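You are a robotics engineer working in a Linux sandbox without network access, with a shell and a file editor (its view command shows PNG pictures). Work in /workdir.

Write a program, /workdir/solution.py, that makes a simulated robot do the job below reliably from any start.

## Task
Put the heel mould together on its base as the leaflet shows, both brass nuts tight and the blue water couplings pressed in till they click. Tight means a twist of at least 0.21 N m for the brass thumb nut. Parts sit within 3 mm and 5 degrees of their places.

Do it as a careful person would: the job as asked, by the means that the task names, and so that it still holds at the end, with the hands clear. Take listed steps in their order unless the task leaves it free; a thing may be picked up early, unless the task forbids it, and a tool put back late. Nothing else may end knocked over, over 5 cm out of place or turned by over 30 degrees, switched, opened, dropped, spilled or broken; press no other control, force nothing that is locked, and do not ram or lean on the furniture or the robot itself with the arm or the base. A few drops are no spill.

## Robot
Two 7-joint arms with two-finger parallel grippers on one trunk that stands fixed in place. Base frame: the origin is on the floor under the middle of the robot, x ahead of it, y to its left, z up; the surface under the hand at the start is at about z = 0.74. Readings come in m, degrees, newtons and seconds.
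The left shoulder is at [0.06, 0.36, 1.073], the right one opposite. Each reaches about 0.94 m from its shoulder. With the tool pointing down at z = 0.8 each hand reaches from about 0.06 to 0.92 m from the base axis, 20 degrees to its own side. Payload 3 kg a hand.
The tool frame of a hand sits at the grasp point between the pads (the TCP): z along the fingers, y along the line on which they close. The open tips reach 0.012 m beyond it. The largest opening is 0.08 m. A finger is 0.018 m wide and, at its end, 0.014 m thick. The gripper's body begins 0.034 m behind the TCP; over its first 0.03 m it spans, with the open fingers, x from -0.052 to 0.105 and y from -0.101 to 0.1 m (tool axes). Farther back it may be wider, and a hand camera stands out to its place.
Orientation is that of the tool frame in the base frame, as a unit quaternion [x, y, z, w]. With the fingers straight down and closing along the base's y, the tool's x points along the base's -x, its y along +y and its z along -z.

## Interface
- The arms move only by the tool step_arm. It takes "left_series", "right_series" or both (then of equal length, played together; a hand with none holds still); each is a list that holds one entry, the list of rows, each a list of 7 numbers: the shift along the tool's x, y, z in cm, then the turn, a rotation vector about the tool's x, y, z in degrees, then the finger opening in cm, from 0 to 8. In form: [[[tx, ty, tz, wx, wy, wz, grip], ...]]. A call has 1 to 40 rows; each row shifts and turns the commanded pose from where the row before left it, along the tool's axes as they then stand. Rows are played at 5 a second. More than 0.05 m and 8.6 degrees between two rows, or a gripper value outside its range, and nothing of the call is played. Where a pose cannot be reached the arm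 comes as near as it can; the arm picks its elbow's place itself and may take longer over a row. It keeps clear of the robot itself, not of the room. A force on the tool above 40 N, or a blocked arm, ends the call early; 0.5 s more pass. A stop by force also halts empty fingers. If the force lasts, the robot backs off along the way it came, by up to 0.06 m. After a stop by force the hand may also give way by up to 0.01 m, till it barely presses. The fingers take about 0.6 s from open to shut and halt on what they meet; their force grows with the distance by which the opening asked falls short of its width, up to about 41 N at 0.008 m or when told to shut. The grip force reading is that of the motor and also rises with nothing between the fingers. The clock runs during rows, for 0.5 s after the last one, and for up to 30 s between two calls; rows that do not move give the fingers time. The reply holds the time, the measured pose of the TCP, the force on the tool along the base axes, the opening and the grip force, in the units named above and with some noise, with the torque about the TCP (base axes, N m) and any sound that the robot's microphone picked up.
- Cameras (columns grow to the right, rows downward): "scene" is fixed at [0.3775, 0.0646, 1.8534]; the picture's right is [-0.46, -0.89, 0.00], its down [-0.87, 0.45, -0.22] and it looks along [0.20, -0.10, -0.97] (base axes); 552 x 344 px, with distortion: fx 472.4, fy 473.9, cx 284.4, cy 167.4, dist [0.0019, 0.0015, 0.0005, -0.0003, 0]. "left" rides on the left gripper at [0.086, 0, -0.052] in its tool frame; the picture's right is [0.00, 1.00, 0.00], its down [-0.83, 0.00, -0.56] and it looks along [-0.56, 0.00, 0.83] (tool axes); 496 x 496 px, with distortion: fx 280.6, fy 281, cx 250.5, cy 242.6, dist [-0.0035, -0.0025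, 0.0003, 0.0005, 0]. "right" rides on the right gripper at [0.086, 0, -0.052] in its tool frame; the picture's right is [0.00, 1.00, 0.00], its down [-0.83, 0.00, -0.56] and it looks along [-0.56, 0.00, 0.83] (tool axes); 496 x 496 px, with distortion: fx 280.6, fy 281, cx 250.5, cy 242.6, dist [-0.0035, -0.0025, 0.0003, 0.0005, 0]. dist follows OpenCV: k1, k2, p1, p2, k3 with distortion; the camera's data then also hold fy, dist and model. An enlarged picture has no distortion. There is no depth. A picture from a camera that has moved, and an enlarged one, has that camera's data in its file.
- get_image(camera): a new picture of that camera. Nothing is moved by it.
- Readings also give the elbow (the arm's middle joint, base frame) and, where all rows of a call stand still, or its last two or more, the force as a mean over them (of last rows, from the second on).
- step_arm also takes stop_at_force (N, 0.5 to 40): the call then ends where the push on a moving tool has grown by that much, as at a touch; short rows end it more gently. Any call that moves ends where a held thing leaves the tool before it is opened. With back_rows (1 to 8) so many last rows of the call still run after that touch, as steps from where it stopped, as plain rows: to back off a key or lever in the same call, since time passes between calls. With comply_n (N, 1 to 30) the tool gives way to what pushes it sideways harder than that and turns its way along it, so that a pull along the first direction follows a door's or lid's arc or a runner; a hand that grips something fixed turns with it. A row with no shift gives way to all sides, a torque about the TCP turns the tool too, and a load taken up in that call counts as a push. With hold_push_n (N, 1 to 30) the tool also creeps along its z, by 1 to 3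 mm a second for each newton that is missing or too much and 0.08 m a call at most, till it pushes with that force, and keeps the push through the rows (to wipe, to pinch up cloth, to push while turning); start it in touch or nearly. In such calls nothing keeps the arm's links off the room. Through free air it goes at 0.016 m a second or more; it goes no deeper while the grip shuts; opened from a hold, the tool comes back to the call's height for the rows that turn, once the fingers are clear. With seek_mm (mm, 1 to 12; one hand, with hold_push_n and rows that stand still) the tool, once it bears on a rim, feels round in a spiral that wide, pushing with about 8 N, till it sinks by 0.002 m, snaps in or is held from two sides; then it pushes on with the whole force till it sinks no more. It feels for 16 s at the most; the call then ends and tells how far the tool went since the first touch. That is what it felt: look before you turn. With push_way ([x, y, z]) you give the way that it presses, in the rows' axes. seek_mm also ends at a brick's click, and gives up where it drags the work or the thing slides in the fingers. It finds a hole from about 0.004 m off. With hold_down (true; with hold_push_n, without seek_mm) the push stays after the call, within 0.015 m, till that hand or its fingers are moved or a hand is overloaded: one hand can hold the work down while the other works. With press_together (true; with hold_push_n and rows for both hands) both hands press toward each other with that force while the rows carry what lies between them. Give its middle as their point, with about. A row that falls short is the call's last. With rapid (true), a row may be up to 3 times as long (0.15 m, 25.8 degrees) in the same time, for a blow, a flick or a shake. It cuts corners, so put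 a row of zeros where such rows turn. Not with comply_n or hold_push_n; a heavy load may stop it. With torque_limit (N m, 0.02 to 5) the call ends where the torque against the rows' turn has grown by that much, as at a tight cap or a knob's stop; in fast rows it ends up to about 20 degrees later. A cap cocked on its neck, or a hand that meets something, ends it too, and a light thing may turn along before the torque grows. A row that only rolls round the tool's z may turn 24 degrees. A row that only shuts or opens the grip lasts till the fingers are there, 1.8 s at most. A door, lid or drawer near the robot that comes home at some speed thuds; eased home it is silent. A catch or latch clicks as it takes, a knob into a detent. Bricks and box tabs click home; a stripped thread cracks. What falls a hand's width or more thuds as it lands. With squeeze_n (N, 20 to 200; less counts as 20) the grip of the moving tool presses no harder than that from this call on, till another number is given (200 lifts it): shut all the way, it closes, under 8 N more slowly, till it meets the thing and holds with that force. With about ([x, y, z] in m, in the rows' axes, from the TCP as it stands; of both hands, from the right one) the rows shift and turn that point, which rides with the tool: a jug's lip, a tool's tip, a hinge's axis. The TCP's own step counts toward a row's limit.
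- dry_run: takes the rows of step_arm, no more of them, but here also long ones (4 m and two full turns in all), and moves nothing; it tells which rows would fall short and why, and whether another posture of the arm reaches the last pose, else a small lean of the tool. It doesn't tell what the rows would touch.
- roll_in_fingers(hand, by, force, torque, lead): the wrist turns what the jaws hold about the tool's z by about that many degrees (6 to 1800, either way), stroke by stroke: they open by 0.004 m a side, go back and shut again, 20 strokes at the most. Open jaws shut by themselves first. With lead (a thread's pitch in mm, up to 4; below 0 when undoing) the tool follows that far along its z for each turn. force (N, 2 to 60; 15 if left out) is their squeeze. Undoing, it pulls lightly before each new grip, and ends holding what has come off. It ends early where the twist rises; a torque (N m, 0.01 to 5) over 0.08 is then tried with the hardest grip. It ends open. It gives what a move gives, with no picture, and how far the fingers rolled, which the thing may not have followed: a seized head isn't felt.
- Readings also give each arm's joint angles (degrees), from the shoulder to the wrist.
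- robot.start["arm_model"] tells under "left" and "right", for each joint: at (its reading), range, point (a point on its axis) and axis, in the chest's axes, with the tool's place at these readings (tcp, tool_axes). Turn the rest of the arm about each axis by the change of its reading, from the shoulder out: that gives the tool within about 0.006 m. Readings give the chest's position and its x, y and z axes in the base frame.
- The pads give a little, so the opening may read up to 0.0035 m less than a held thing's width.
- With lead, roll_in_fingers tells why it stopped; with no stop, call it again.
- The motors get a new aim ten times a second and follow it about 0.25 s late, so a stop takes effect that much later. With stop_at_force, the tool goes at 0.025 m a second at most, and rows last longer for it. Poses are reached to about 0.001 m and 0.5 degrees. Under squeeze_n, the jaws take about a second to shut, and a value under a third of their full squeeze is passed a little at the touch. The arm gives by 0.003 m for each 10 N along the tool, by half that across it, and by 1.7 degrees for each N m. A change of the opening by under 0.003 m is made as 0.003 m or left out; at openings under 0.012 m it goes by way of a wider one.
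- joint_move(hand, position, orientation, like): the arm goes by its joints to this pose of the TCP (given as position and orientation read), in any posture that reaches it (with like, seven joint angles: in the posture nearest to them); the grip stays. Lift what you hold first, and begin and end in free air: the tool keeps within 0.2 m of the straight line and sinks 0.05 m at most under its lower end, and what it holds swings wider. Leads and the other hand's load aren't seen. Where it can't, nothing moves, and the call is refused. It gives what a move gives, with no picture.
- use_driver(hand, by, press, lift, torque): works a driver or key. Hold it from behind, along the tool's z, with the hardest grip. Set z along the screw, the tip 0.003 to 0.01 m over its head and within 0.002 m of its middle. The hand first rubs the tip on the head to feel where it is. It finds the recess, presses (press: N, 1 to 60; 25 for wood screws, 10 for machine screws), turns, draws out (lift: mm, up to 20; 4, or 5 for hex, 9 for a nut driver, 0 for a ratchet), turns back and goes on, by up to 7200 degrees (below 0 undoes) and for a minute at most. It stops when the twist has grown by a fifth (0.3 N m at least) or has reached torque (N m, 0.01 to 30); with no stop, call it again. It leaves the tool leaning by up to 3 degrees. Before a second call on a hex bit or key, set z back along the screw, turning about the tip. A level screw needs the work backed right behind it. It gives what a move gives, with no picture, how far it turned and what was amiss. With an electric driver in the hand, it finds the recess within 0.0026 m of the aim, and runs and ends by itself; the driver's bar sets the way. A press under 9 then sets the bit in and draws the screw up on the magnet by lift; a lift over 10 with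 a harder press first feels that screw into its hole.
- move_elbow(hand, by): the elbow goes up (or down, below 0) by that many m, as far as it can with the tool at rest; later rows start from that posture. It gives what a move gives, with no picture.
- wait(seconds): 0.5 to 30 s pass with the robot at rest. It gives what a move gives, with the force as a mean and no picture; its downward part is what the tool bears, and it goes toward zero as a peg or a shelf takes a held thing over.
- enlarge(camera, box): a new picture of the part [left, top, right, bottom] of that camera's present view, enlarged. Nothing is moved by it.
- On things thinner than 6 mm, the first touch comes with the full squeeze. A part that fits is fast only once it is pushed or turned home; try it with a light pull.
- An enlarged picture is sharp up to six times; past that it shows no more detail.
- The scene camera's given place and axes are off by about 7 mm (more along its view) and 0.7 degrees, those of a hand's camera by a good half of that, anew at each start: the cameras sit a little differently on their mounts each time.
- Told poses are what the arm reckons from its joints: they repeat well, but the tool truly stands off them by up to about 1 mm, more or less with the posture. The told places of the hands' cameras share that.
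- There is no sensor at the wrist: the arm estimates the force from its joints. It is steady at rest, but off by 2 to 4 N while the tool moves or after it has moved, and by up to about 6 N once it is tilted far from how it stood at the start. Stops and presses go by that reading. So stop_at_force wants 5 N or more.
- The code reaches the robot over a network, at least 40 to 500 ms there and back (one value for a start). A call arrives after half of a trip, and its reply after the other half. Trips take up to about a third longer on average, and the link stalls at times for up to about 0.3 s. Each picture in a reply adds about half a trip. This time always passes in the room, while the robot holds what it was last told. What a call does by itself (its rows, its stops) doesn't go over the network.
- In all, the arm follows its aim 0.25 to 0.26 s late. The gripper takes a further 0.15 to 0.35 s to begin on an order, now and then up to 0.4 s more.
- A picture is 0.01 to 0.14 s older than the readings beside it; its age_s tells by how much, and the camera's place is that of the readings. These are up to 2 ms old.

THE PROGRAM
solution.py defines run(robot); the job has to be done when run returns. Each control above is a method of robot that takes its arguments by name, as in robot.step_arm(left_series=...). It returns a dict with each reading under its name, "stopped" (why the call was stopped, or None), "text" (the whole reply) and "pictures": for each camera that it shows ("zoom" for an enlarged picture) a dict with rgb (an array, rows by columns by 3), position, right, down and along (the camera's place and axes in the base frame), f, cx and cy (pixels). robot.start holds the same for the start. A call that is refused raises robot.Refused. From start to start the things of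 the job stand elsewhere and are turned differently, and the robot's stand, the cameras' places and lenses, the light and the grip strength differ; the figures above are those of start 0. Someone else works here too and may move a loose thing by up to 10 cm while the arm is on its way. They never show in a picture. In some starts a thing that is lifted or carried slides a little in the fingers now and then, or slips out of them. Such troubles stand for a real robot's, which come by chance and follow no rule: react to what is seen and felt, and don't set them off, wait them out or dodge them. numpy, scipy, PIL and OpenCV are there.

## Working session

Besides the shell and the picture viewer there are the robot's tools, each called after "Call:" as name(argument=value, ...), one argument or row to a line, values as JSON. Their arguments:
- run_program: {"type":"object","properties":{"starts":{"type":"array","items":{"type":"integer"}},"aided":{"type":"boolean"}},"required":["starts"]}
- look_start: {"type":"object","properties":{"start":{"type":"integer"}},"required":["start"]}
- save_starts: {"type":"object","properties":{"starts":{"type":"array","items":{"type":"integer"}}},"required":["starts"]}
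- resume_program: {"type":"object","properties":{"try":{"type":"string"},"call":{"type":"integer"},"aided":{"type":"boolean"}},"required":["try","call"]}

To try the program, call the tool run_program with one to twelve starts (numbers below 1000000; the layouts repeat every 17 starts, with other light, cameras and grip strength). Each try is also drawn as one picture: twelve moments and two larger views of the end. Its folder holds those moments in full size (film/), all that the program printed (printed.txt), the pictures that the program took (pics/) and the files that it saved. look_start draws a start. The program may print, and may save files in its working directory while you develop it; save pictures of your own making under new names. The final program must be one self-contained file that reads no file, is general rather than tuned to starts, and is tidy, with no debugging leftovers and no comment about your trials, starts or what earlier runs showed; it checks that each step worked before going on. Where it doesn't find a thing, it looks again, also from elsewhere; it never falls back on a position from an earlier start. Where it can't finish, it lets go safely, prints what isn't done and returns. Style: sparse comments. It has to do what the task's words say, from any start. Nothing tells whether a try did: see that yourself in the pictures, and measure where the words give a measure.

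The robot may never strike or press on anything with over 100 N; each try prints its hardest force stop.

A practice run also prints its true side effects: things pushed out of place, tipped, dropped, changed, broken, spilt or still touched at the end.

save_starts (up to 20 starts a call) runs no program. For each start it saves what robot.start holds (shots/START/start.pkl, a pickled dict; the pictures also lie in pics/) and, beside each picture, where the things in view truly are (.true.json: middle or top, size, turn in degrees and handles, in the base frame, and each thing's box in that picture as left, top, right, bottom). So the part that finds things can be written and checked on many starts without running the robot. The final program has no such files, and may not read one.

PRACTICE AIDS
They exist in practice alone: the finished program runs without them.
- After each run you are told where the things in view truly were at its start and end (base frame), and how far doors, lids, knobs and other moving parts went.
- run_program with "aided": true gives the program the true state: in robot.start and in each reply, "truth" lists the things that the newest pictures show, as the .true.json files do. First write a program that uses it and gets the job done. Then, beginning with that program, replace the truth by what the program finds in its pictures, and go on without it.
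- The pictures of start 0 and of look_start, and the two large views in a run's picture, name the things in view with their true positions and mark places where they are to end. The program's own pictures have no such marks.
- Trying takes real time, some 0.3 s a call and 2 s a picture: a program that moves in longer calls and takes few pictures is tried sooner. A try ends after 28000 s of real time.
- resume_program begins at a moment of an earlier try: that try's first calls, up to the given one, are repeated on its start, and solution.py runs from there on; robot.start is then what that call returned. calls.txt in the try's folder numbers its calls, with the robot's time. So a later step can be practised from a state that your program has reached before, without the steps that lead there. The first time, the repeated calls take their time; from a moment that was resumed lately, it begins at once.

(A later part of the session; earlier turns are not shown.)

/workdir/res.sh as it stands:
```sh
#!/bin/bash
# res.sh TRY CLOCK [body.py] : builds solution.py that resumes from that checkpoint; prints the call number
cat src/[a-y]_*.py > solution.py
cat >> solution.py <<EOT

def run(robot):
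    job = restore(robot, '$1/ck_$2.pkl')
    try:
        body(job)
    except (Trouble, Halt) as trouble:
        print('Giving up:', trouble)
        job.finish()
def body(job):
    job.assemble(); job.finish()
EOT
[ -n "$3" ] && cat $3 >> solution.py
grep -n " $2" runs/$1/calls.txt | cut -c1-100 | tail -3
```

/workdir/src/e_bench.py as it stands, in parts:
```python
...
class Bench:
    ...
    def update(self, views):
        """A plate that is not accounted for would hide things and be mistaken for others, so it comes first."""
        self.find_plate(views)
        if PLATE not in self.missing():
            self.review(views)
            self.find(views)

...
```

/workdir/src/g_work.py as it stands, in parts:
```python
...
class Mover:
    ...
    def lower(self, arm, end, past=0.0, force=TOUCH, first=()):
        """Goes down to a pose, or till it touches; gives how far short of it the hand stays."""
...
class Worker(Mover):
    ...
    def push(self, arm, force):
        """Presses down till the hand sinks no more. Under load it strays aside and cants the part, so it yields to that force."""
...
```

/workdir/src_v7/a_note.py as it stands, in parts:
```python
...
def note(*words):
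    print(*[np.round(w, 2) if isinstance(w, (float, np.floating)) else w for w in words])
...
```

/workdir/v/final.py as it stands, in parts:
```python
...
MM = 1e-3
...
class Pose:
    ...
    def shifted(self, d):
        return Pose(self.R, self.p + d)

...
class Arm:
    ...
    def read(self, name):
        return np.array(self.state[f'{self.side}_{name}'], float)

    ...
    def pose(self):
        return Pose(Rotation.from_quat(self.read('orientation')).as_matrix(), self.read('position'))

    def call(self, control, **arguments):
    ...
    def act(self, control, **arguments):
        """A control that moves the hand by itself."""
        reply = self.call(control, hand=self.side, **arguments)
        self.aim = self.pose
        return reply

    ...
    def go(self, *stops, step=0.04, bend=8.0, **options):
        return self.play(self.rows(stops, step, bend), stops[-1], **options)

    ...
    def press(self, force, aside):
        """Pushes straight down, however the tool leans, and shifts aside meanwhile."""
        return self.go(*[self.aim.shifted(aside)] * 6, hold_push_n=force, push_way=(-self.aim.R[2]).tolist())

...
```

```bash
cd /workdir && cat src/d_sight.py; cat off.py; cat lg.sh sm.sh
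```

```text
FLAT = (4, 4, 0.3, 0.1, 0.1, 6)
LOOSE = (3, 3, 3, 3, 3, 6)


class Relief:
    """A map of the heights of things, in cells of a millimetre."""
    LOW, SIZE = (0.1, -0.75), (1050, 1500)

    def __init__(self, things=(), clutter=None):
        self.map = np.zeros(self.SIZE, np.float32)
        pieces = [thing.pose(piece) for thing in things for piece in thing.shape.pieces]
        for piece in sorted(pieces, key=lambda p: p[:, 2].max()):
            cells = ((piece[:, :2] - self.LOW) / MM * 8)[:, ::-1].astype(np.int32)
            cv2.fillConvexPoly(self.map, cv2.convexHull(cells), float(piece[:, 2].max() - TABLE), shift=3)
        if clutter is not None:
            self.map = np.maximum(self.map, clutter)
        self.maps = {0: self.map}

    def cells(self, points):
        return tuple(np.clip((points[..., i] - (self.LOW[i] - MM / 2)) / MM, 0, self.SIZE[i] - 1).astype(np.int32) for i in (0, 1))

    def grown(self, margin):
        if margin not in self.maps:
            self.maps[margin] = cv2.dilate(self.map, disc(margin) if margin < 8 else np.ones((2 * margin + 1,) * 2, np.uint8))
        return self.maps[margin]

    def gap(self, points, margin=0):
        """How high the points are over whatever lies within the margin (mm) of them."""
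        return points[..., 2] - TABLE - self.grown(margin)[self.cells(points)]


Relief.BARE = Relief()


def disc(r):
    return (np.hypot(*np.mgrid[-r:r + 1, -r:r + 1]) <= r + 0.3).astype(np.uint8)


def shades(rgb):
    """Brightness, redness and blueness, as logarithms."""
    r, g, b = cv2.split(np.log(rgb.astype(np.float32) + 6))
    return g, r - g, b - g


def colour_cast(rgb):
    """How a camera tints its pictures, judged by the mat."""
    _, warm, cold = shades(rgb)
    mat = (warm < -0.12) & (cold > 0.05)
    return (np.median(warm[mat]) + 0.29, np.median(cold[mat]) - 0.21) if mat.mean() > 0.02 else (0.0, 0.0)


def materials(rgb, cast):
    """For each pixel, how well its colour suits each kind of stuff."""
    g, warm, cold = shades(rgb)
    warm, cold = warm - cast[0], cold - cast[1]
    hue, strength = np.degrees(np.arctan2(-cold, warm)), np.hypot(warm, cold)
    blue = ramp(cold + 0.45 * warm, 0.2, 0.3) * ramp(warm, -0.08, -0.18)
    mat = ramp(warm, -0.08, -0.15) * ramp(cold, 0.02, 0.08) * (1 - blue)
    grey = ramp(np.abs(warm), 0.16, 0.09) * ramp(np.abs(cold - 0.05), 0.32, 0.2)
    usual = np.median(g[mat > 0.5]) if (mat > 0.5).sum() > 500 else np.log(90)
    dark = np.maximum(grey * ramp(g - usual, 0.35, 0.0), ramp(g - usual, -0.5, -0.8) * ramp(cold, -0.25, -0.1) * (1 - blue))
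    mat *= ramp(g - usual, -1.15, -0.85)
    brass = ramp(hue, 56, 64) * ramp(hue, 140, 120) * ramp(strength, 0.12, 0.3)
    copper = ramp(hue, 54, 46) * ramp(hue, -10, 8) * ramp(strength, 0.1, 0.22)
    wood = ramp(hue, 38, 46) * ramp(hue, 72, 64) * ramp(strength, 0.12, 0.22)
    return (np.stack([mat, grey, dark, brass, copper, blue, wood]) * 255).astype(np.uint8)


class View:
    """A picture of a hand camera, with what is needed to match models to it. stuff and hand are maps of half its size."""
    LOG = 8000

    def __init__(self, picture, arm):
        self.arm, rgb = arm, picture['rgb'].astype(np.float32)
        axes = np.transpose([picture['right'], picture['down'], picture['along']])
        self.told = Pose(Rotation.from_matrix(axes).as_matrix(), picture['position'])
        self.f, self.centre = picture['f'], np.array([picture['cx'], picture['cy']])
        self.size = np.array(rgb.shape[1::-1])
        log = cv2.GaussianBlur(np.log(rgb + 14), (0, 0), 1.0)
        self.log = (log * self.LOG).astype(np.uint16)
        gx, gy = cv2.Sobel(log, cv2.CV_32F, 1, 0) / 8, cv2.Sobel(log, cv2.CV_32F, 0, 1) / 8
        a, b = (gy * gy - gx * gx).sum(2), (-2 * gx * gy).sum(2)
        self.edge_way = (np.round(np.arctan2(b, a) * 128 / np.pi) % 256).astype(np.uint8)
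        self.edge_strength = (255 * ramp(np.sqrt(np.hypot(a, b)), 0.02, 0.07)).astype(np.uint8)
        self.stuff = materials(cv2.resize(cv2.GaussianBlur(rgb, (0, 0), 0.6), (self.size + 1) // 2, interpolation=cv2.INTER_AREA), arm.cast)
        self.hand = np.full(self.stuff.shape[1:], 9, np.float32)
        for piece in hand_pieces(arm.width)[:5]:
            self.cover((arm.lens @ arm.mount).local(piece))

    def cover(self, piece):
        """Notes that a convex piece, given in the camera's frame, hides what lies behind it."""
        front = np.maximum(piece, (-9, -9, 0.02))
        pixels = self.centre + self.f * (front[:, None, :2] + corners((-1.5, -1.5), (1.5, 1.5)) * MM) / front[:, None, 2:]
        hull = cv2.convexHull((pixels / 2).reshape(-1, 2).astype(np.int32))
        self.hand = np.minimum(self.hand, cv2.fillConvexPoly(np.full_like(self.hand, 9), hull, float(front[:, 2].mean())))

    @property
    def camera(self):
        return self.told @ self.arm.mount

    def pixel(self, points, camera=None):
        q = (camera or self.camera).local(points)
        return self.centre + self.f * q[..., :2] / np.maximum(q[..., 2:], 0.01)

    def find(self, points):
        """The points' rows and columns, and which of them are in the picture and not behind the fingers."""
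        q = self.camera.local(points).astype(np.float32)
        scale = self.f / np.maximum(q[..., 2], 0.01)
        col, row = ((q[..., i] * scale + (self.centre[i] + 0.5)).astype(np.int32) for i in (0, 1))
        seen = (col > 3) & (row > 3) & (col < self.size[0] - 4) & (row < self.size[1] - 4)
        row, col = row * seen, col * seen
        return row, col, seen & (q[..., 2] < self.hand[row // 2, col // 2])

    @functools.lru_cache(12)
    def edges(self, slack):
        """For eight directions, how strong an edge runs that way within so many pixels."""
        maps, brush = [], disc(slack) if slack < 5 else np.ones((2 * slack - 1,) * 2, np.uint8)
        for way in range(0, 256, 32):
            share = (255 * ramp(np.cos((np.arange(256) - way) * np.pi / 128), 0.5, 0.85)).astype(np.uint8)
            maps.append(cv2.dilate(cv2.multiply(cv2.LUT(self.edge_way, share), self.edge_strength, scale=1 / 255), brush))
        return np.stack(maps)


RAY = np.r_[0.5, 1, 1.7, 2.6, 4:30:2, 30:160:5] * MM


class Sight:
    """The edges and surface points of a thing that one view can show."""

    def __init__(self, shape, pose, view, relief=None, most=400):
        self.view, eye = view, view.camera.p

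        def exposed(points):
            ray = points[:, None] + unit(pose.local(eye) - points)[:, None] * RAY[RAY < 2 * shape.radius + 0.002, None]
            ok = ~shape.inside(ray, 0.15 * MM).any(1)
            if relief is not None:
                world = pose(points)
                ok &= (relief.gap(world[:, None] + unit(eye - world)[:, None] * RAY[4:, None]) > -MM).all(1)
                ok &= view.find(world)[2]
            return ok
        points, tangents = shape.outline(pose.local(eye))
        keep = np.flatnonzero(exposed(points))
        self.share = max(1.0, len(keep) / most)
        keep = keep[(np.arange(min(most, len(keep))) * self.share).astype(int)]
        self.points, self.tangents = points[keep], tangents[keep]
        facing = (unit(pose.local(eye) - shape.skin) * shape.normals).sum(1)
        mirror = (shape.stuff <= GREY) & (shape.normals @ pose.R[2] < 0.6)
        keep = np.flatnonzero((facing > 0.35) & ~mirror)[:most // 2]
        keep = keep[exposed(shape.skin[keep])]
        self.skin, self.stuff = shape.skin[keep], shape.stuff[keep]

    def match(self, pose, reach):
        """Searches across each edge: gives the points, the way across, how far off the edge lies and how clear it is."""
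        points, along = pose(self.points), self.tangents @ pose.R.T
        rays = points - self.view.camera.p
        across, pixel = unit(np.cross(rays, along)), np.linalg.norm(rays, axis=1).mean() / self.view.f
        reach = max(reach, 1.8 * pixel)
        steps = np.arange(-int(reach / pixel) - 2, int(reach / pixel) + 3) * pixel
        profile = 0
        for aside in (-1.5, 0, 1.5):
            at = self.view.pixel((points + along * aside * pixel)[:, None] + across[:, None] * steps[:, None]).astype(np.float32)
            profile += cv2.remap(self.view.log, at[..., 0], at[..., 1], cv2.INTER_LINEAR, borderMode=cv2.BORDER_REPLICATE) / View.LOG
        slope = np.linalg.norm(profile[:, 2:] - profile[:, :-2], axis=2) / 6
        before, peak, after = slope[:, :-2], slope[:, 1:-1], slope[:, 2:]
        merit = np.minimum(peak, 0.1) * (peak > before) * (peak >= after) * np.exp(-(steps[2:-2] / reach) ** 2)
        best = np.arange(len(points)), merit.argmax(1)
        bend = np.minimum((before - 2 * peak + after)[best], -1e-9)
        miss = steps[2:-2][best[1]] + pixel * np.clip((before - after)[best] / bend / 2, -0.5, 0.5)
        clear = ramp(peak[best], 0.012, 0.05) * (merit[best] > 0) * self.view.find(points)[2]
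        return points, across, miss, clear


def sights(shape, pose, views, relief, most=400):
    near = [v for v in views if v.find(pose(shape.skin[:40]))[2].any() or shape.radius > 0.06]
    found = [Sight(shape, pose, view, relief, most) for view in near]
    return [s for s in found if len(s.points) >= 8]


def refine(shape, pose, views, relief, doubt, reaches=(2, 1.3, 0.8, 0.5), axes=np.eye(3)):
    """Pulls a pose onto the pictures' edges. doubt: how far off it may be, in mm along and degrees about the axes."""
    seen, pivot, moved = sights(shape, pose, views, relief), pose(shape.middle), np.zeros(6)
    frame = np.kron(np.eye(2), axes)
    prior = frame @ np.diag(1 / np.r_[np.multiply(doubt[:3], MM), np.radians(doubt[3:])] ** 2) @ frame.T
    for reach in reaches if seen else ():
        points, across, miss, clear = map(np.concatenate, zip(*(s.match(pose, reach * MM) for s in seen)))
        rows, step = np.c_[across, np.cross(points - pivot, across)], np.zeros(6)
        for _ in range(4):
            weight = clear / (1 + ((miss - rows @ step) / (max(0.15, reach / 3) * MM)) ** 2) / (0.5 * MM) ** 2
            step = np.linalg.solve(rows.T * weight @ rows + prior, rows.T * weight @ miss - prior @ moved)
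        pose, pivot, moved = pose.twisted(step, pivot), pivot + step[:3], moved + step
    return pose


class Verdict(collections.namedtuple('Verdict', 'edges colours weight')):
    @property
    def good(self):
        return self.edges > 0.42 and self.colours > 0.55

    @property
    def firm(self):
        return self.edges > (0.48 if self.good else 0.7)


def judge(shape, pose, views, relief, slack=0.45):
    """The share of the edges and of the colours that the pictures bear out, and the weight of that evidence."""
    edges, colours, seen = [np.zeros(0)], [np.zeros(0)], sights(shape, pose, views, relief)
    for sight in seen:
        _, _, miss, clear = sight.match(pose, 2 * slack * MM)
        edges.append(clear * np.exp(-0.5 * (miss / (slack * MM)) ** 2))
        row, col, ok = sight.view.find(pose(sight.skin))
        colours.append(sight.view.stuff[sight.stuff, row // 2, col // 2][ok] / 255)
    edges, colours = np.concatenate(edges), np.concatenate(colours)
    edge, colour = edges.sum() / (len(edges) + 3), (colours.sum() + 1.5) / (len(colours) + 3)
    length = len(edges) * shape.pitch / max(1, len(seen))
    return Verdict(edge, colour, (edge - 0.3 + 0.6 * (colour - 0.75)) * np.sqrt(length))


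def scan(shape, pose, shifts, views, relief, most=48, slack=1.1):
    """A rough score of the pose under each of the shifts."""
    edges, colours = np.zeros((2, 2, len(shifts)))
    centre = pose.shifted(shifts.mean(0))
    for sight in sights(shape, centre, views, relief, most):
        view, points = sight.view, centre(sight.points)
        way = view.pixel(points + 1e-4 * sight.tangents @ pose.R.T) - view.pixel(points)
        bins = np.round(np.arctan2(way[:, 1], way[:, 0]) * 8 / np.pi).astype(int) % 8
        pixels = int(np.clip(round(slack * MM * view.f / np.linalg.norm(centre(shape.middle) - view.camera.p)), 1, 12))
        for total, points, maps, layer, size in ((edges, sight.points, view.edges(pixels), bins, 1),
                                                 (colours, sight.skin, view.stuff, sight.stuff, 2)):
            row, col, ok = view.find(pose(points) + shifts[:, None])
            total += (maps[layer, row // size, col // size] * ok).sum(1) / 255, ok.sum(1)
    return edges[0] / (edges[1] + most / 4) + 0.6 * (colours[0] + 1) / (colours[1] + 2)


def square(reach, step, heights=(0,)):
    ticks = np.arange(-int(reach / step), int(reach / step) + 1) * step
    return grid(ticks, ticks, heights) * MM


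def ranked(shape, poses, shifts, views, relief, most=48, slack=1.1):
    """Each pose under its best shift, with its score; the best first."""
    scores = [scan(shape, pose, shifts, views, relief, most, slack) for pose in poses]
    return sorted(((score.max(), pose.shifted(shifts[score.argmax()])) for score, pose in zip(scores, poses)), key=lambda pair: -pair[0])


def settle(shape, pose, views, relief, reach=6, turns=(0,), doubt=FLAT):
    """A search about a rough pose, then a fine fit."""
    poses = [pose.turned(turn(Z, degrees), pose(shape.middle)) for degrees in turns]
    best = ranked(shape, poses, square(reach, 1.5 if reach < 10 else 2), views, relief, 48 if shape.radius < 0.06 else 150)
    return refine(shape, best[0][1], views, relief, doubt)


def hunt(shape, rests, spot, views, relief, reach, floors=(0,), tilted=False):
    """Likely poses near a spot, found from coarse to fine. floors: how high over the table its lowest point may be, in mm."""
    grain, raised = 4 if tilted else 2, max(floors) > 0
    step, poses = np.degrees(2.25 * grain * MM / shape.radius), []
    for rest in rests:
        slant = np.hypot(*rest[2, :2])
        span, apart = (360 if slant > 0.1 else shape.period, step) if shape.period else (360, step / max(slant, 0.01))
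        poses += [shape.resting(turn(Z, yaw) @ rest, spot, TABLE) for yaw in np.arange(0, span, apart)]
    relief, found = Relief.BARE if raised else relief, []
    for score, pose in ranked(shape, poses, square(reach, grain, floors), views, relief, slack=0.55 * grain):
        if score > 0.7 and len(found) < 3 * grain - 2 and all(shape.apart(pose, other)[1] > 1.5 * step for other in found):
            found.append(pose)
    while grain > 1:
        grain, step, better = grain / 2, step / 3, []
        shifts = square(2 * grain, grain, np.arange(-2, 3) * grain if raised else (0,))
        for pose in found:
            axes = [Z] * bool(shape.period or abs(pose.R[2, 2]) < 0.99) + [X, Y] * tilted
            turns = [np.eye(3)] + [turn(axis, k * step) for axis in axes for k in (1, -1)]
            better += ranked(shape, [pose.turned(R, pose(shape.middle)) for R in turns], shifts, views, relief, slack=0.7 * grain)[:1]
        found = [pose for _, pose in sorted(better, key=lambda pair: -pair[0])[:int(2 * grain)]]
    return found
"offline harness"
import pickle,glob,sys,time,json,re,os
for f in sorted(glob.glob('/workdir/src/[a-y]_*.py')): exec(compile(open(f).read(),f,'exec'))
from mont import mont
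np.set_printoptions(suppress=True,linewidth=170)
def load(f):
    start,out,*rest=pickle.load(open(f,"rb")); globals()["BASE0"]=Pose(*rest); st=dict(start); arms={s:Arm(None,st,s) for s in ('left','right')}; views=[]
    for side,pic,state in out:
        st.update({k:v for k,v in state.items() if k!='pictures'}); views.append(View(pic,arms[side]))
    return arms,views
def draw(v,things,relief=None,k=2):
    im=cv2.resize((255*(rgb_of(v)/255.)**0.75).astype(np.uint8),None,fx=k,fy=k)
    for sh,T in things:
        for s in sights(sh,T,[v],relief or Relief()):
            P=T(s.points); t=s.tangents@T.R.T*sh.pitch*MM*.3
            for a,b in zip(v.pixel(P-t),v.pixel(P+t)):
                cv2.line(im,tuple((((a+.5)*k-.5)*16).astype(int).tolist()),tuple((((b+.5)*k-.5)*16).astype(int).tolist()),(255,0,0),1,cv2.LINE_AA,4)
    return im[::-1,::-1].copy()
PAL=np.array([(40,70,110),(200,200,200),(70,40,70),(255,220,0),(255,80,30),(0,60,255),(150,110,70)])
def paint(v):
    s=v.stuff/255.; s=s*np.array([1,1,1.05,1,1,1,.9])[:,None,None]
    im=(PAL[s.argmax(0)]*s.max(0).clip(0,1)[...,None]).astype(np.uint8); im[v.hand<9]=(0,120,0); return cv2.resize(im[::-1,::-1],None,fx=2,fy=2)
SH={s.name:s for s in (BASE,PLATE,CAVITY,PIN,LOCK,SEAT,PILLAR,NUT,SPRUE,COUPLING,RACK,LEAFLET)}
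def world(d):
    arms,views=load(d+'/survey.pkl'); th,cl,top,m=pickle.load(open(d+'/world.pkl','rb')); W=Bench(); W.clutter,W.top=cl,top
    for n,R,p in th: W.add(SH[n],Pose(R,p))
    W.base=W.things[0]
    for s,a in arms.items(): a.mount=Pose(*m[s])
    return arms,views,W
def crops(views,P,things,n=3,half=45,relief=None):
    out=[]
    for v in best_views(views,np.array(P),n):
        im=draw(v,things,relief,4); u=(495-v.pixel(np.array(P)))*4
        out.append(cv2.getRectSubPix(im,(half*8,half*8),(float(u[0]),float(u[1]))))
    return out
from PIL import Image
def ck(path):
    return restore(None,path)
def zooms(tr,t0,t1=1e9):
    ns=sorted(int(os.path.basename(f).split('_')[0]) for f in glob.glob(f'runs/{tr}/pics/*_zoom.png')); ts=[float(l.split()[1]) for l in open(f'runs/{tr}/calls.txt') if 'enlarge' in l][-len(ns):]
    return [n for n,t in zip(ns,ts) if t0<t<t1]
def pic(tr,n,arm,width=.08):
    p=json.load(open(f'runs/{tr}/pics/{n:03d}_zoom.json')); p['rgb']=np.array(Image.open(f'runs/{tr}/pics/{n:03d}_zoom.png').convert('RGB'))
    arm.state[arm.side+'_gripper_width']=width; return View(p,arm)
def views_of(tr,job,t0,t1=1e9):
    ns=sorted(int(os.path.basename(f).split('_')[0]) for f in glob.glob(f'runs/{tr}/pics/*_zoom.png')); A={a.side:a for a in job.arms}
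    if os.path.exists(f'runs/{tr}/views.txt'):
        L=[l.split() for l in open(f'runs/{tr}/views.txt')]
        return [pic(tr,n,A[s],float(w)) for n,(s,w,t) in zip(ns[-len(L):],L) if t0<float(t)<t1]
    return [pic(tr,n,A['left' if json.load(open(f'runs/{tr}/pics/{n:03d}_zoom.json'))['position'][1]>0.03 else 'right']) for n in zooms(tr,t0,t1)]
def replay(tr):
    "job with the survey's views (no detection yet) and the rough base"
    L=int(tr.split('start')[1])%17
    class R: start=pickle.load(open(f'shots/{L}/start.pkl','rb'))
    job=Job(R); ns=sorted(int(os.path.basename(f).split('_')[0]) for f in glob.glob(f'runs/{tr}/pics/*_zoom.png')); A={a.side:a for a in job.arms}
    for a in job.arms: a.cast=colour_cast(np.array(Image.open(f'runs/{tr}/pics/000_{a.side}.png').convert('RGB')))
    Ls=[l.split() for l in open(f'runs/{tr}/views.txt')]; views=[]; base=None; n0=0
    while base is None:
        two=[pic(tr,ns[n0+i],A['left']) for i in (0,1)]; views+=two; n0+=2
        for pose in slabs(views, DARK, 90, 300, 22, np.arange(-45, 46, 2.5), 3):
            pose = settle(BASE, pose, two, Relief.BARE, 8, (-2, 0, 2), LOOSE)
            if base is None and judge(BASE, pose, two, Relief.BARE, 1).good: base=Pose(turn(Z, heading(pose.R[:, 0])), (*pose.p[:2], TABLE))
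    views=[]; last=None
    for n,(s,w,t) in list(zip(ns,Ls))[n0:]:
        p=json.load(open(f'runs/{tr}/pics/{n:03d}_zoom.json'))
        views.append(pic(tr,n,A[s],float(w)))
        if s=='right' and len(views)>8 and all(v.arm.side=='right' and v.camera.p[2]<TABLE+.305 for v in views[-6:]) or len(views)>=40: break
    return job,views,base
def truth_of(L):
    truth={}
    for f in glob.glob(f'shots/{L}/pics/*.true.json'):
        for x in json.load(open(f))['things']: truth[tuple(x['centre'])]=x['name']
    return truth
def save_job(job,f):
    cwd=os.getcwd(); os.chdir(os.path.dirname(f)); job.arms[0].state['clock']=0.0; checkpoint(job); os.chdir(cwd)
ST0=pickle.load(open('/workdir/shots/0/start.pkl','rb'))
def fk(side,q):
    m=ST0['arm_model'][side]; T=Pose(p=ST0['chest position']); ax=[]
    for p,a,d in zip(m['point'],m['axis'],np.subtract(q,m['at'])):
        ax.append((T(p),T.R@a)); T=T@Pose().turned(turn(a,d),np.array(p))
    return T@Pose(np.transpose(m['tool_axes']),m['tcp']),ax
#!/bin/bash
# compact log
f=runs/$1/log.txt; [ -f $f ] || f=runs/$1/printed.txt
grep -v '^left_\|^right_\|^chest\|^clock' $f | sed -e 's/stopped in row [0-9]* ([a-z]* hand): the force on the tool changed.*/TOUCH/' -e 's/stopped in row [0-9]* ([a-z]* hand): the held thing left the tool; the commanded pose is now the measured one/SLIP/' -e 's/the twist at the wrist rose to the torque asked for/TWIST/' -e 's/  */ /g' -e 's/\[ /[/g' | cut -c1-${W:-170}
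#!/bin/bash
# summary of unusual events
for d in "$@"; do echo "--- $d L$(( ${d#*start} % 17 )) grip $(./lg.sh $d | grep -m1 ' shut' | awk '{print $4}') moves $(./lg.sh $d | grep -c '^==') $(./lg.sh $d | grep CK | tail -1)"
W=${W:-150} ./lg.sh $d | awk '/^==/{h=$0; s=0; if ($0 !~ /secure/) next; print h; s=1; next} /Retry|STOP|Giving|Not done|gone|hunch|Trace|Error|dry/{if(!s&&h){sub(/ yaw.*clock/," clock",h); print h}; s=1; print "    " substr($0,1,130)}' | uniq | head -${N:-24}; done
```

```bash
cd /workdir && grep -n "STOP\|== secure" runs/035_start86/log.txt | head -20 | cut -c1-260; grep -n -m1 -A22 "== secure" runs/035_start86/log.txt | cut -c1-220
```

```text
193:== secure locking block at +69 mm 0.0 0
198:  STOP stopped in row 4 (left hand): the force on the tool passed its limit at 40 N (the readings are from after the stop); the commanded pose is now the measured one 0.0 [0.679 0.176 0.823] 
201:== secure locking block at +69 mm 0.0 1
209:== secure locking block at +69 mm 0.0 0
217:== secure locking block at +69 mm 0.07 0
224:== secure locking block at +69 mm 0.04 0
232:== secure locking block at +69 mm 0.13 0
239:== secure locking block at +69 mm 0.06 0
247:== secure locking block at +69 mm 0.0 0
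254:== secure locking block at +69 mm 0.0 0
262:== secure locking block at +69 mm 0.0 0
270:== secure locking block at +69 mm 0.0 0
278:== secure locking block at +69 mm 0.0 0
288:== secure locking block at +69 mm 0.0 0
296:== secure locking block at +69 mm 0.07 0
303:== secure locking block at +69 mm 0.1 0
310:== secure locking block at +69 mm 0.0 0
317:== secure locking block at +69 mm 0.01 0
325:== secure locking block at +69 mm 0.08 0
333:== secure locking block at +69 mm 0.04 0
193:== secure locking block at +69 mm 0.0 0
194-  lower [-0.2  0.2  9. ] [-1.4  1.3  1.1] stopped in row 5 (left hand): the force on the tool changed by as much as was asked; the commanded pose now lies on the row's line, as far along as the tool got 
195-  push [ 0.1 -0.2 -0.1] [-7.2  2.  16.5] [-0.28  0.08  0.12] None 
196-  push [0. 0. 0.] [-4.1  2.  15.3] [-0.25  0.06  0.12] None 
197-  push [-0.1  0.   0. ] [-0.2  0.5 14.5] [-0.27  0.05  0.13] None 
198-  STOP stopped in row 4 (left hand): the force on the tool passed its limit at 40 N (the readings are from after the stop); the commanded pose is now the measured one 0.0 [0.679 0.176 0.823] 
199-Retrying: the left hand was stopped in row 4 (left hand): the force on the tool passed its limit at 40 N (the readings are from after the stop); the commanded pose is now the measured one
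200-CK ck_785.7.pkl real 1106
201-== secure locking block at +69 mm 0.0 1
202-  lower [-0.3 -0.4  9.1] [-1.9  1.5 -0.8] stopped in row 5 (left hand): the force on the tool changed by as much as was asked; the commanded pose now lies on the row's line, as far along as the tool got 
203-  push [ 0.2 -0.1 -0.1] [-8.   4.  13.6] [-0.25 -0.16  0.02] None 
204-  push [ 0.   0.1 -0.1] [-4.   1.3 15.4] [-0.31 -0.16  0.04] None 
205-  push [-0.1  0.   0. ] [-1.4  1.6 14.7] [-0.3  -0.16  0.05] None 
206-  s042  seated [0.92 0.83 0.82] [ 0.2 -0.9 -0.1] False
207-Retrying: the locking block does not sit right
208-CK ck_810.1.pkl real 1130
209-== secure locking block at +69 mm 0.0 0
210-  lower [1.1 0.6 9.1] [-2.9  1.4  1.7] stopped in row 5 (left hand): the force on the tool changed by as much as was asked; the commanded pose now lies on the row's line, as far along as the tool got 
211-  push [ 0.  -0.3 -0.2] [-6.8  3.9 14.8] [-0.37 -0.3  -0.12] None 
212-  push [-0.1  0.   0. ] [-3.4  2.5 15.4] [-0.39 -0.31 -0.13] None 
213-  push [0. 0. 0.] [-2.   0.7 14.7] [-0.41 -0.32 -0.09] None 
214-  s043  seated [0.83 0.77 0.86] [ 0.1 -0.9  0.1] False
215-Retrying: the locking block does not sit right
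```

```bash
cd /workdir && sed -n 180,193p runs/035_start86/log.txt | cut -c1-200; awk '$2>758 && $2<790' runs/035_start86/calls.txt | cut -c1-260; grep -n -B6 -A1 "STOP.*40 N" runs/035_start90/log.txt runs/032_start100/log.txt | cut -c1-210
```

```text
  shut 53.8 54.0 36.1
  HEARD heard: thud 709.4
INJECT Retry locking block [0.685 0.183 0.898] 0.0 709.4
Retrying: the locking block slipped out
CK ck_709.4.pkl real 964
  no locking block [ 0.6563 -0.3357  0.7609] 0 0.42 0.38 -1.51 0.23 0
  no locking block [ 0.651  -0.2823  0.7611] 0 0.46 0.31 -2.17 0.07 0
  no locking block [ 0.6077 -0.2786  0.761 ] 0 0.21 0.22 -8.63 0.11 0
found locking block [0.6853 0.1743 0.7805] 0 0.8 0.97 10.69 0.19 1
found locking block [0.6853 0.1743 0.7805] 0 0.8 0.97 10.69 0.19 1
  no locking block [ 0.6578 -0.0296  0.8452] 0 0.35 0.33 -3.15 0.11 1
  verify locking block [0.686 0.174 0.782] 0.88 0.97 12.07 1.36 1.31
CK ck_767.3.pkl real 1088
== secure locking block at +69 mm 0.0 0
370 758.8 s step_arm
371 759.1 s enlarge
372 759.6 s dry_run
373 767.3 s step_arm
374 767.6 s enlarge
375 768.3 s dry_run
376 771.1 s step_arm
377 773.3 s step_arm
378 776.4 s step_arm
379 778.1 s step_arm
380 780.1 s step_arm
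381 782.2 s step_arm
382 784.2 s step_arm
383 785.7 s step_arm
384 787.8 s step_arm
385 788.2 s dry_run
runs/035_start90/log.txt-424-  s099  seated [0.52 0.62 0.67] [-2.3 -0.4  1.2] False
runs/035_start90/log.txt-425-CK ck_1935.0.pkl real 3524
runs/035_start90/log.txt-426-== secure water coupling at +64 mm 1.2 0
runs/035_start90/log.txt-427-  lower [0.3 0.3 1.6] [-1.3 -0.6  5.3] None 
runs/035_start90/log.txt-428-  HEARD heard: snap 1954.0
runs/035_start90/log.txt-429-  push [ 1.7  0.2 -1.6] [-4.5 -3.5 28.2] [ 0.26  0.38 -0.08] None heard: snap
runs/035_start90/log.txt:430:  STOP stopped in row 2 (right hand): the force on the tool passed its limit at 40 N (the readings are from after the stop); the commanded pose is now the measured one 0.08 [0.451 0
runs/035_start90/log.txt-431-Retrying: the right hand was stopped in row 2 (right hand): the force on the tool passed its limit at 40 N (the readings are from after the stop); the commanded pose is now the meas
--
runs/032_start100/log.txt-285-  s085  in hand 0.84 1 [0.8 0.  0. ] [0. 0. 0.]
runs/032_start100/log.txt-286-  s086  host 0.7 [ 0.7  0.7 -0. ]
runs/032_start100/log.txt-287-  lower [ 0.2 -0.5 -0.5] [-0.5 -1.1  0.5] None 
runs/032_start100/log.txt-288-  lower [ 0.5 -0.2  4.8] [-0.5 -0.3  0.3] stopped in row 10 (left hand): the force on the tool changed by as much as was asked; the commanded pose now lies on the row's line, as fa
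runs/032_start100/log.txt-289-  HEARD heard: snap 1482.1
runs/032_start100/log.txt-290-  push [-0.1  0.1 -5.4] [-8.   2.9 24.5] [0.27 0.19 0.08] None heard: snap
runs/032_start100/log.txt:291:  STOP stopped in row 3 (left hand): the force on the tool passed its limit at 40 N (the readings are from after the stop); the commanded pose is now the measured one 0.02 [0.636 0
runs/032_start100/log.txt-292-Retrying: the left hand was stopped in row 3 (left hand): the force on the tool passed its limit at 40 N (the readings are from after the stop); the commanded pose is now the measu
```

```bash
cd /workdir && cat src/a_note.py && cat > e11.py <<'EOF'
def body(job):
    arm = job.arms[0]
    def show(tag):
        note(tag, arm.pose.p.round(4), arm.read('ft_force').round(1), arm.read('moment').round(2), arm.read('joint angles'), arm.state['clock'], str(arm.state['stopped'])[:60])
    arm.aim = arm.pose; arm.grip = 0
    show('start')
    r = arm.go(arm.pose.shifted(0.02 * Z), step=4 * MM)
    show('rise'); note(r['text'][:1500])
EOF
./res.sh 035_start86 767.3 e11.py
```

```text
import pickle, time
import builtins, os
def print(*words,file=None,**kw):
    if file or os.getcwd()=='/workdir': return builtins.print(*words,file=file,**kw)
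    with open('log.txt','a') as f: builtins.print(*words,file=f,**kw)
    if words and str(words[0]).startswith(('Giving','Not done','The mould')): builtins.print(*words,**kw)
def note(*words):
    print(*[np.round(w, 2) if isinstance(w, (float, np.floating)) else w for w in words])
CAP=[5000]; CALLS=[0]; SHOTS=[0]; T0=time.time()
def note_view(arm):
    with open('views.txt','a') as f: print(arm.side,arm.width,arm.state['clock'],file=f)
def note_arm(arm):
    arm.posture(*stacked([arm.pose]))
    with open('arm.txt','a') as f: builtins.print(arm.side,*arm.pose.p.round(3),*rotvec(arm.pose.R).round(3),*np.round(np.ravel(arm.dbg),3),*arm.read('joint angles'),*arm.read('elbow'),file=f)
def desc(T):
    yaw=heading(T.R[:,1])-90; return f'yaw {wrap(yaw):.0f} lean {np.degrees(np.arcsin(T.R[2,0])):.0f} z {(T.p[2]-TABLE)*1e3:.1f}'
def rgb_of(view): return np.clip(np.exp(view.log/View.LOG)-14,0,255)
def shot(view,things,name):
    im=cv2.resize((255*(rgb_of(view)/255.)**0.75).astype(np.uint8),None,fx=2,fy=2)
    for sh,T in things:
        for s in sights(sh,T,[view],Relief.BARE):
            P=T(s.points); t=s.tangents@T.R.T*sh.pitch*MM*.3
            for a,b in zip(view.pixel(P-t),view.pixel(P+t)):
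                cv2.line(im,tuple((((a+.5)*2-.5)*16).astype(int).tolist()),tuple((((b+.5)*2-.5)*16).astype(int).tolist()),(255,0,0),1,cv2.LINE_AA,4)
    SHOTS[0]+=1; cv2.imwrite(f's{SHOTS[0]:03d}_{name}.jpg',im[::-1,::-1,::-1]); print(f'  s{SHOTS[0]:03d}',end='')
def checkpoint(job):
    SLOTS=[s for step in STEPS for s in step]; W=job.bench; st=job.arms[0].state
    name=f"ck_{st['clock']:.1f}.pkl"
    pickle.dump(dict(things=[(t.shape.name,t.pose.R,t.pose.p,SLOTS.index(t.slot) if t.slot else None,{k:v for k,v in t.__dict__.items() if k not in ('shape','pose','slot')}) for t in W.things],
        clutter=(W.clutter[::2,::2]/MM).round().astype(np.uint8),top=np.packbits(W.top),leads=W.leads,
        arms=[(a.mount.R,a.mount.p,a.lens.R,a.lens.p,a.grip,a.aim.R,a.aim.p,a.cast) for a in job.arms],
        state={k:v for k,v in st.items() if k!='pictures'},pictures={k:{q:(w if q!='rgb' else w.shape) for q,w in v.items()} for k,v in st['pictures'].items()}),open(name,'wb'))
    print('CK',name,'real',round(time.time()-T0))
    if st['clock']>CAP[0]: raise SystemExit('dev time cap')
def restore(robot,path):
    c=pickle.load(open('/workdir/runs/'+path,'rb')); SLOTS=[s for step in STEPS for s in step]
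    SH={s.name:s for s in (BASE,PLATE,CAVITY,PIN,LOCK,SEAT,PILLAR,NUT,SPRUE,COUPLING,RACK,LEAFLET)}
    class R: pass
    r=R(); r.start=dict(c['state'],pictures={k:dict(v,rgb=np.zeros(v['rgb'],np.uint8)) for k,v in c['pictures'].items()}); job=Job(r); W=job.bench
    for a,(mR,mp,lR,lp,g,aR,ap,*cast) in zip(job.arms,c['arms']): a.cast=cast[0] if cast else (0,0); a.robot,a.mount,a.lens,a.grip,a.aim=robot,Pose(mR,mp),Pose(lR,lp),g,Pose(aR,ap)
    for n,Rm,p,s,more in c['things']:
        t=W.add(SH[n],Pose(Rm,p)); t.slot=SLOTS[s] if s is not None else None; t.__dict__.update(more)
    W.base=W.things[0]; W.leads=c['leads']; W.top=np.unpackbits(c['top'])[:W.top.size].reshape(W.top.shape)
    W.clutter=cv2.resize(c['clutter'].astype(np.float32)*MM,Relief.SIZE[::-1],interpolation=cv2.INTER_NEAREST)
    return job
def heard(arm): return ' | '.join(l for l in arm.state['text'].split('\n') if not l.startswith(('left_', 'right_', 'chest', 'clock', 'stopped', 'left ', 'right ', 'stops so')))
373:373 767.3 s step_arm
```

```bash
cd /workdir && cat > e11.py <<'EOF'
def body(job):
    arm = job.arms[0]
    arm.state.update({k: v for k, v in arm.robot.start.items() if k != 'pictures'})
    def show(tag):
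        note(tag, arm.pose.p.round(4), arm.read('ft_force').round(1), arm.read('moment').round(2), arm.read('joint angles'), arm.state['clock'], str(arm.state['stopped'])[:60])
    arm.aim = arm.pose; arm.grip = 0
    show('start')
    r = arm.go(arm.pose.shifted(0.02 * Z), step=4 * MM)
    show('rise'); note(r['text'][:1500])
EOF
./res.sh 035_start86 767.3 e11.py
```

```text
373:373 767.3 s step_arm
```

Call:
resume_program(
  try="035_start86",
  call=382,
)

```text
start 86: the program ran to its end; ended at 786 s after 1 calls; force stops 0; side effects: none; picture: runs/036_start86/film.png
truly, at the start (base frame, m): mould cover plate middle [0.826, 0.101, 0.748], turned -90.0 degrees; core pin middle [0.575, 0.068, 0.758], turned -100.0 degrees; cavity block middle [0.489, 0.31, 0.766], turned -134.0 degrees; cavity block middle [0.775, 0.305, 0.766], turned 63.0 degrees; brass locking block middle [0.5, 0.233, 0.761], turned -124.0 degrees; seat core middle [0.602, 0.322, 0.748], turned -170.0 degrees; guide pillar middle [0.807, 0.419, 0.792], turned -74.0 degrees; copper sprue bush middle [0.751, 0.193, 0.756], turned -45.0 degrees; core pin middle [0.473, 0.046, 0.758], turned 115.0 degrees; cavity block middle [0.47, -0.025, 0.766], turned 83.0 degrees; cavity block middle [0.903, -0.254, 0.766], turned 97.0 degrees; brass locking block middle [0.608, 0.019, 0.761], turned 119.0 degrees; seat core middle [0.601, -0.102, 0.748], turned -89.0 degrees; guide pillar middle [0.826, -0.116, 0.792], turned -103.0 degrees; copper sprue bush middle [0.563, -0.246, 0.756], turned 158.0 degrees; brass thumb nut middle [0.585, 0.219, 0.749], turned 100.0 degrees
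truly, at the end (base frame, m): mould cover plate middle [0.416, -0.322, 0.748], turned -75.0 degrees; core pin middle [0.685, 0.138, 0.764], turned -100.0 degrees; cavity block middle [0.685, 0.123, 0.786], turned -90.0 degrees; cavity block middle [0.685, 0.088, 0.786], turned 90.0 degrees; brass locking block middle [0.685, 0.174, 0.781], turned -90.0 degrees; seat core middle [0.602, 0.322, 0.748], turned -170.0 degrees; guide pillar middle [0.807, 0.419, 0.792], turned -74.0 degrees; copper sprue bush middle [0.392, -0.12, 0.756], turned 134.0 degrees; core pin middle [0.685, 0.073, 0.764], turned 115.0 degrees; cavity block middle [0.685, 0.152, 0.786], turned 90.0 degrees; cavity block middle [0.685, 0.059, 0.786], turned -90.0 degrees; brass locking block middle [0.608, 0.019, 0.761], turned 119.0 degrees; seat core middle [0.601, -0.102, 0.748], turned -89.0 degrees; guide pillar middle [0.826, -0.116, 0.792], turned -103.0 degrees; copper sprue bush middle [0.563, -0.246, 0.756], turned 158.0 degrees; brass thumb nut middle [0.585, 0.219, 0.749], turned 100.0 degrees
```

```bash
cd /workdir && cat runs/036_start86/log.txt | cut -c1-330 | head -30
```

```text
start [0.6805 0.1744 0.823 ] [-0.2  0.5 14.5] [-0.27  0.05  0.13] [   7.3   37.     9.8  104.8   -9.    38.5 -157.7] 784.2 None
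rise [0.6777 0.1753 0.8343] [-1.9  3.3 -0.2] [-0.25 -0.19 -0.1 ] [   7.1   35.4   10.1  105.4   -9.1   40.  -157.5] 786.3 None
clock: 786.3
left_position: [0.6777, 0.1753, 0.8343]
left_orientation: [1.0, 0.001, 0.0, 0.0]
left_ft_force: [-1.9, 3.3, -0.2]
left_moment: [-0.25, -0.19, -0.1]
left_gripper_width: 0.0
left_gripper_force: 28.2
left_joint angles: [7.1, 35.4, 10.1, 105.4, -9.1, 40.0, -157.5]
left_elbow: [0.3059, 0.315, 1.2832]
right_position: [0.4512, -0.4994, 1.1195]
right_orientation: [0.174, 0.985, 0.0, 0.001]
right_ft_force: [-0.5, -0.4, 0.7]
right_moment: [0.05, -0.03, 0.06]
right_gripper_width: 0.08
right_gripper_force: 0.0
right_joint angles: [-29.5, -25.5, 8.7, 137.2, 4.1, 68.0, -3.1]
right_elbow: [0.012, -0.3181, 1.393]
left joints allow a turn about the tool's z of: [80.0, -310.0]
chest position: [0.0, 0.0, 1.073]
chest axes: [[1.0, 0.0, 0.0], [0.0, 1.0, 0.0], [0.0, 0.0, 1.0]]
```

```bash
cd /workdir && cat > e11.py <<'EOF'
def body(job):
    arm = job.arms[0]
    arm.state.update({k: v for k, v in arm.robot.start.items() if k != 'pictures'})
    def show(tag):
        note(tag, arm.pose.p.round(4), arm.read('ft_force').round(1), arm.read('moment').round(2), arm.state['clock'], str(arm.state['stopped'])[:60])
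    def raw(rows, **o):
        arm.call('step_arm', left_series=[rows], **o)
    arm.aim = arm.pose; arm.grip = 0; P0 = arm.pose
    show('start')
    arm.act('wait', seconds=1); show('wait')
    raw([[0]*7]); show('zero1')
    raw([[0]*7]*4); show('zero4')
    for i in range(6):
        raw([[0,0,-.2,0,0,0,0]]); show('up2')
    for trial, force in enumerate((15, 15, 28, 28)):
        raw([[0,0,-.5,0,0,0,0]]*2); show('clear'); arm.aim = arm.pose
        job.worker.lower(arm, P0.shifted(-0.009*Z), 1.5*MM); show('lowered')
        job.worker.push(arm, force); show('pushed')
        if trial % 2:
            arm.press(1, np.zeros(3)); show('eased')
        raw([[0]*7]); show('zero1')
        for i in range(4):
            raw([[0,0,-.3,0,0,0,0]]); show('up3')
EOF
./res.sh 035_start86 767.3 e11.py
```

```text
373:373 767.3 s step_arm
```

Call:
resume_program(
  try="035_start86",
  call=382,
)

```text
start 86: the program ran to its end; ended at 870 s after 58 calls; force stops 1, the hardest at 40 N; side effects: none; picture: runs/037_start86/film.png
truly, at the start (base frame, m): mould cover plate middle [0.826, 0.101, 0.748], turned -90.0 degrees; core pin middle [0.575, 0.068, 0.758], turned -100.0 degrees; cavity block middle [0.489, 0.31, 0.766], turned -134.0 degrees; cavity block middle [0.775, 0.305, 0.766], turned 63.0 degrees; brass locking block middle [0.5, 0.233, 0.761], turned -124.0 degrees; seat core middle [0.602, 0.322, 0.748], turned -170.0 degrees; guide pillar middle [0.807, 0.419, 0.792], turned -74.0 degrees; copper sprue bush middle [0.751, 0.193, 0.756], turned -45.0 degrees; core pin middle [0.473, 0.046, 0.758], turned 115.0 degrees; cavity block middle [0.47, -0.025, 0.766], turned 83.0 degrees; cavity block middle [0.903, -0.254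, 0.766], turned 97.0 degrees; brass locking block middle [0.608, 0.019, 0.761], turned 119.0 degrees; seat core middle [0.601, -0.102, 0.748], turned -89.0 degrees; guide pillar middle [0.826, -0.116, 0.792], turned -103.0 degrees; copper sprue bush middle [0.563, -0.246, 0.756], turned 158.0 degrees; brass thumb nut middle [0.585, 0.219, 0.749], turned 100.0 degrees
truly, at the end (base frame, m): mould cover plate middle [0.416, -0.322, 0.748], turned -75.0 degrees; cavity block middle [0.685, 0.123, 0.786], turned -90.0 degrees; cavity block middle [0.685, 0.088, 0.786], turned 90.0 degrees; brass locking block middle [0.685, 0.174, 0.781], turned -90.0 degrees; seat core middle [0.602, 0.322, 0.748], turned -170.0 degrees; guide pillar middle [0.807, 0.419, 0.792], turned -74.0 degrees; copper sprue bush middle [0.392, -0.12, 0.756], turned 134.0 degrees; cavity block middle [0.685, 0.152, 0.786], turned 91.0 degrees; cavity block middle [0.685, 0.059, 0.786], turned -90.0 degrees; brass locking block middle [0.608, 0.019, 0.761], turned 119.0 degrees; seat core middle [0.601, -0.102, 0.748], turned -89.0 degrees; copper sprue bush middle [0.563, -0.246, 0.756], turned 158.0 degrees; brass thumb nut middle [0.585, 0.219, 0.749], turned 100.0 degrees; water coupling middle [0.495, 0.134, 0.748], turned -23.0 degrees; brass thumb nut middle [0.497, -0.16, 0.749], turned 23.0 degrees; water coupling middle [0.395, 0.148, 0.748], turned -89.0 degrees
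```

```bash
cd /workdir && W=130 ./lg.sh 037_start86 | head -90
```

```text
start [0.6805 0.1744 0.823 ] [-0.2 0.5 14.5] [-0.27 0.05 0.13] 784.2 None
wait [0.6805 0.1744 0.823 ] [-0.2 0.4 14.4] [-0.26 0.05 0.1 ] 786.1 None
zero1 [0.6805 0.1744 0.823 ] [-0.2 0.5 14.5] [-0.28 0.05 0.12] 787.1 None
zero4 [0.6805 0.1744 0.823 ] [-0.2 0.6 14.4] [-0.27 0.05 0.12] 788.7 None
up2 [0.6805 0.1746 0.823 ] [1.5 0.3 11. ] [-0.17 0.06 0.18] 789.7 None
up2 [0.6802 0.175 0.8231] [1.7 0.3 9.4] [-0.14 -0.01 0.16] 790.8 None
up2 [0.6796 0.1751 0.8229] [1.4 0.9 6. ] [-0.14 0.11 0.15] 791.8 None
up2 [0.6786 0.1752 0.8232] [0.5 0.9 3.8] [-0.18 0.08 0.13] 792.9 None
up2 [0.6778 0.1756 0.8242] [-1.3 1.1 0.8] [-0.05 -0.03 0.02] 794.0 None
up2 [0.6779 0.1758 0.8266] [-1.7 1.1 -0.3] [-0.01 -0.19 -0.11] 795.0 None
clear [0.6781 0.1757 0.837 ] [-2.2 1.8 -2.1] [-0.16 -0.17 -0.04] 796.3 None
 lower [-0.1 -0.1 9.2] [-2.9 1.2 1. ] TOUCH
lowered [0.6804 0.1743 0.8232] [-2.9 1.2 1. ] [-0.16 -0.22 0.01] 799.5 TOUCH
 push [0.4 0. -0.3] [-7.3 4.5 16.3] [-0.28 -0.09 -0.01] None 
 push [-0.1 0.1 0. ] [-1.5 1. 14.5] [-0.32 -0.13 0.02] None 
pushed [0.6807 0.1744 0.8229] [-1.5 1. 14.5] [-0.32 -0.13 0.02] 803.6 None
zero1 [0.6807 0.1744 0.8229] [-1.5 1. 14.5] [-0.3 -0.15 0.03] 804.7 None
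up3 [0.6805 0.1747 0.823 ] [-1.9 0.7 10.8] [-0.23 -0.11 0.08] 805.7 None
up3 [0.6802 0.1744 0.8231] [0.7 1. 7. ] [-0.17 -0.16 0.09] 806.8 None
up3 [0.6786 0.1754 0.823 ] [-1.9 1.6 3.1] [-0.05 -0.04 0.1 ] 807.9 None
up3 [0.6783 0.1752 0.826 ] [-2.3 1.4 0.3] [-0.15 -0.22 0.12] 808.9 None
clear [0.6785 0.1758 0.8365] [-3.3 1.6 -0.9] [0.06 -0.27 -0.01] 810.1 None
 lower [0.3 -0.5 9.2] [-2.6 0.4 0.4] TOUCH
lowered [0.6808 0.1739 0.8232] [-2.6 0.4 0.4] [0.06 -0.38 0.04] 813.4 TOUCH
 push [0.2 -0.1 -0.2] [-5.8 1.5 15.1] [-0.08 -0.26 0.05] None 
 push [0. 0. 0.] [-3.1 1.8 14.4] [-0.08 -0.29 0.02] None 
 push [0. 0.1 0. ] [-2.3 0.2 15.5] [-0.11 -0.28 0.04] None 
 push [-0.1 0. 0. ] [0.1 0.6 15.1] [-0.1 -0.31 0.05] None 
pushed [0.6809 0.1739 0.823 ] [0.1 0.6 15.1] [-0.1 -0.31 0.05] 821.5 None
eased [0.6775 0.1748 0.823 ] [-2.5 0.1 0.4] [0.09 -0.16 0.01] 823.6 None
zero1 [0.6777 0.1747 0.823 ] [-2.3 0. -0.2] [0.08 -0.18 0.04] 824.7 None
up3 [0.6775 0.1747 0.8253] [-3.5 0.3 -0.5] [-0.02 -0.36 0.04] 825.7 None
up3 [0.6776 0.1745 0.8291] [-4.1 0. -1.4] [-0.02 -0.36 -0.01] 826.7 None
up3 [0.6773 0.1746 0.8313] [-3.7 0. -1.8] [-0.03 -0.38 0.06] 827.8 None
up3 [0.6773 0.1747 0.8343] [-3.4 0.5 -0.9] [-0.04 -0.37 -0.03] 828.9 None
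clear [0.6781 0.1751 0.8443] [-2.2 -0.1 -1.9] [0.12 -0.13 -0.04] 830.1 None
 lower [0. 0. 9.1] [-2.7 0.6 -1. ] TOUCH
lowered [0.6805 0.1744 0.8231] [-2.7 0.6 -1. ] [-0.08 -0.29 0.18] 833.9 TOUCH
 push [0.2 -0.1 -0.3] [-13.7 5.7 28.1] [-0.31 -0.05 0.12] None 
 push [0. 0. 0.] [-8.9 2.6 28.2] [-0.34 -0.05 0.12] None 
 push [-0.1 0. 0. ] [-2.7 1.3 28.2] [-0.37 -0.09 0.11] None 
 push [0. 0.1 0. ] [-0.9 -0.6 27.7] [-0.38 -0.1 0.14] None 
pushed [0.6806 0.1744 0.8228] [-0.9 -0.6 27.7] [-0.38 -0.1 0.14] 842.1 None
zero1 [0.6806 0.1744 0.8228] [-0.9 -0.5 27.7] [-0.39 -0.1 0.14] 843.2 None
up3 [0.6811 0.175 0.8226] [4.9 0.2 22.5] [-0.28 -0.07 0.08] 844.2 None
up3 [0.681 0.1752 0.8227] [6.7 -0.5 17.1] [-0.25 -0.13 0.16] 845.2 None
up3 [0.6806 0.1754 0.8229] [4.7 -0.1 12.7] [-0.19 -0.2 0.2 ] 846.3 None
up3 [0.6801 0.176 0.8234] [5.9 -0.3 9. ] [-0.19 -0.29 0.15] 847.3 None
clear [0.6753 0.1765 0.8272] [-2.3 2.5 -2.8] [-0.27 -0.2 0.03] 848.6 None
 lower [-2.1 2. 9. ] [-2. 2.8 -0.8] TOUCH
lowered [0.6784 0.1764 0.823 ] [-2. 2.8 -0.8] [-0.29 -0.18 -0.12] 850.6 TOUCH
 push [-0.4 0. -0.3] [-12.9 8.8 28.5] [-0.54 0.09 -0.13] None 
 push [0. 0. -0.1] [-6.4 3.8 28. ] [-0.61 0.08 -0.08] None 
 push [-0.1 0. 0. ] [-2.3 2.3 26.9] [-0.62 0.08 -0.09] None 
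 push [0. 0. 0.] [-2.9 1.8 28.5] [-0.63 0.08 -0.08] None 
 push [-0.2 0.8 -0.1] [-1.6 1.7 28.4] [-0.6 0.05 -0.09] None 
 push [0.1 0.6 0.2] [1.1 1.7 27.7] [-0.58 0.06 -0.06] None 
pushed [0.6778 0.1778 0.8227] [1.1 1.7 27.7] [-0.58 0.06 -0.06] 862.9 None
eased [0.6754 0.179 0.823 ] [-1.5 1.8 -0.3] [-0.24 -0.16 -0.03] 864.4 stopped in row 4 (left hand): the force on the tool passed i
zero1 [0.6754 0.179 0.823 ] [-1.4 1.6 -0.3] [-0.22 -0.17 -0.01] 865.4 None
up3 [0.6754 0.1791 0.8261] [-1.5 1.6 -0.7] [-0.34 -0.25 0.04] 866.5 None
up3 [0.6752 0.1791 0.8292] [-2. 0.4 -1.2] [-0.2 -0.16 -0.01] 867.5 None
up3 [0.6751 0.1792 0.8322] [-1.5 1.1 -1.2] [-0.1 -0.1 0.03] 868.5 None
up3 [0.6752 0.1791 0.8354] [-1.8 0.6 -0.1] [-0.05 -0.17 0.02] 869.6 None
```

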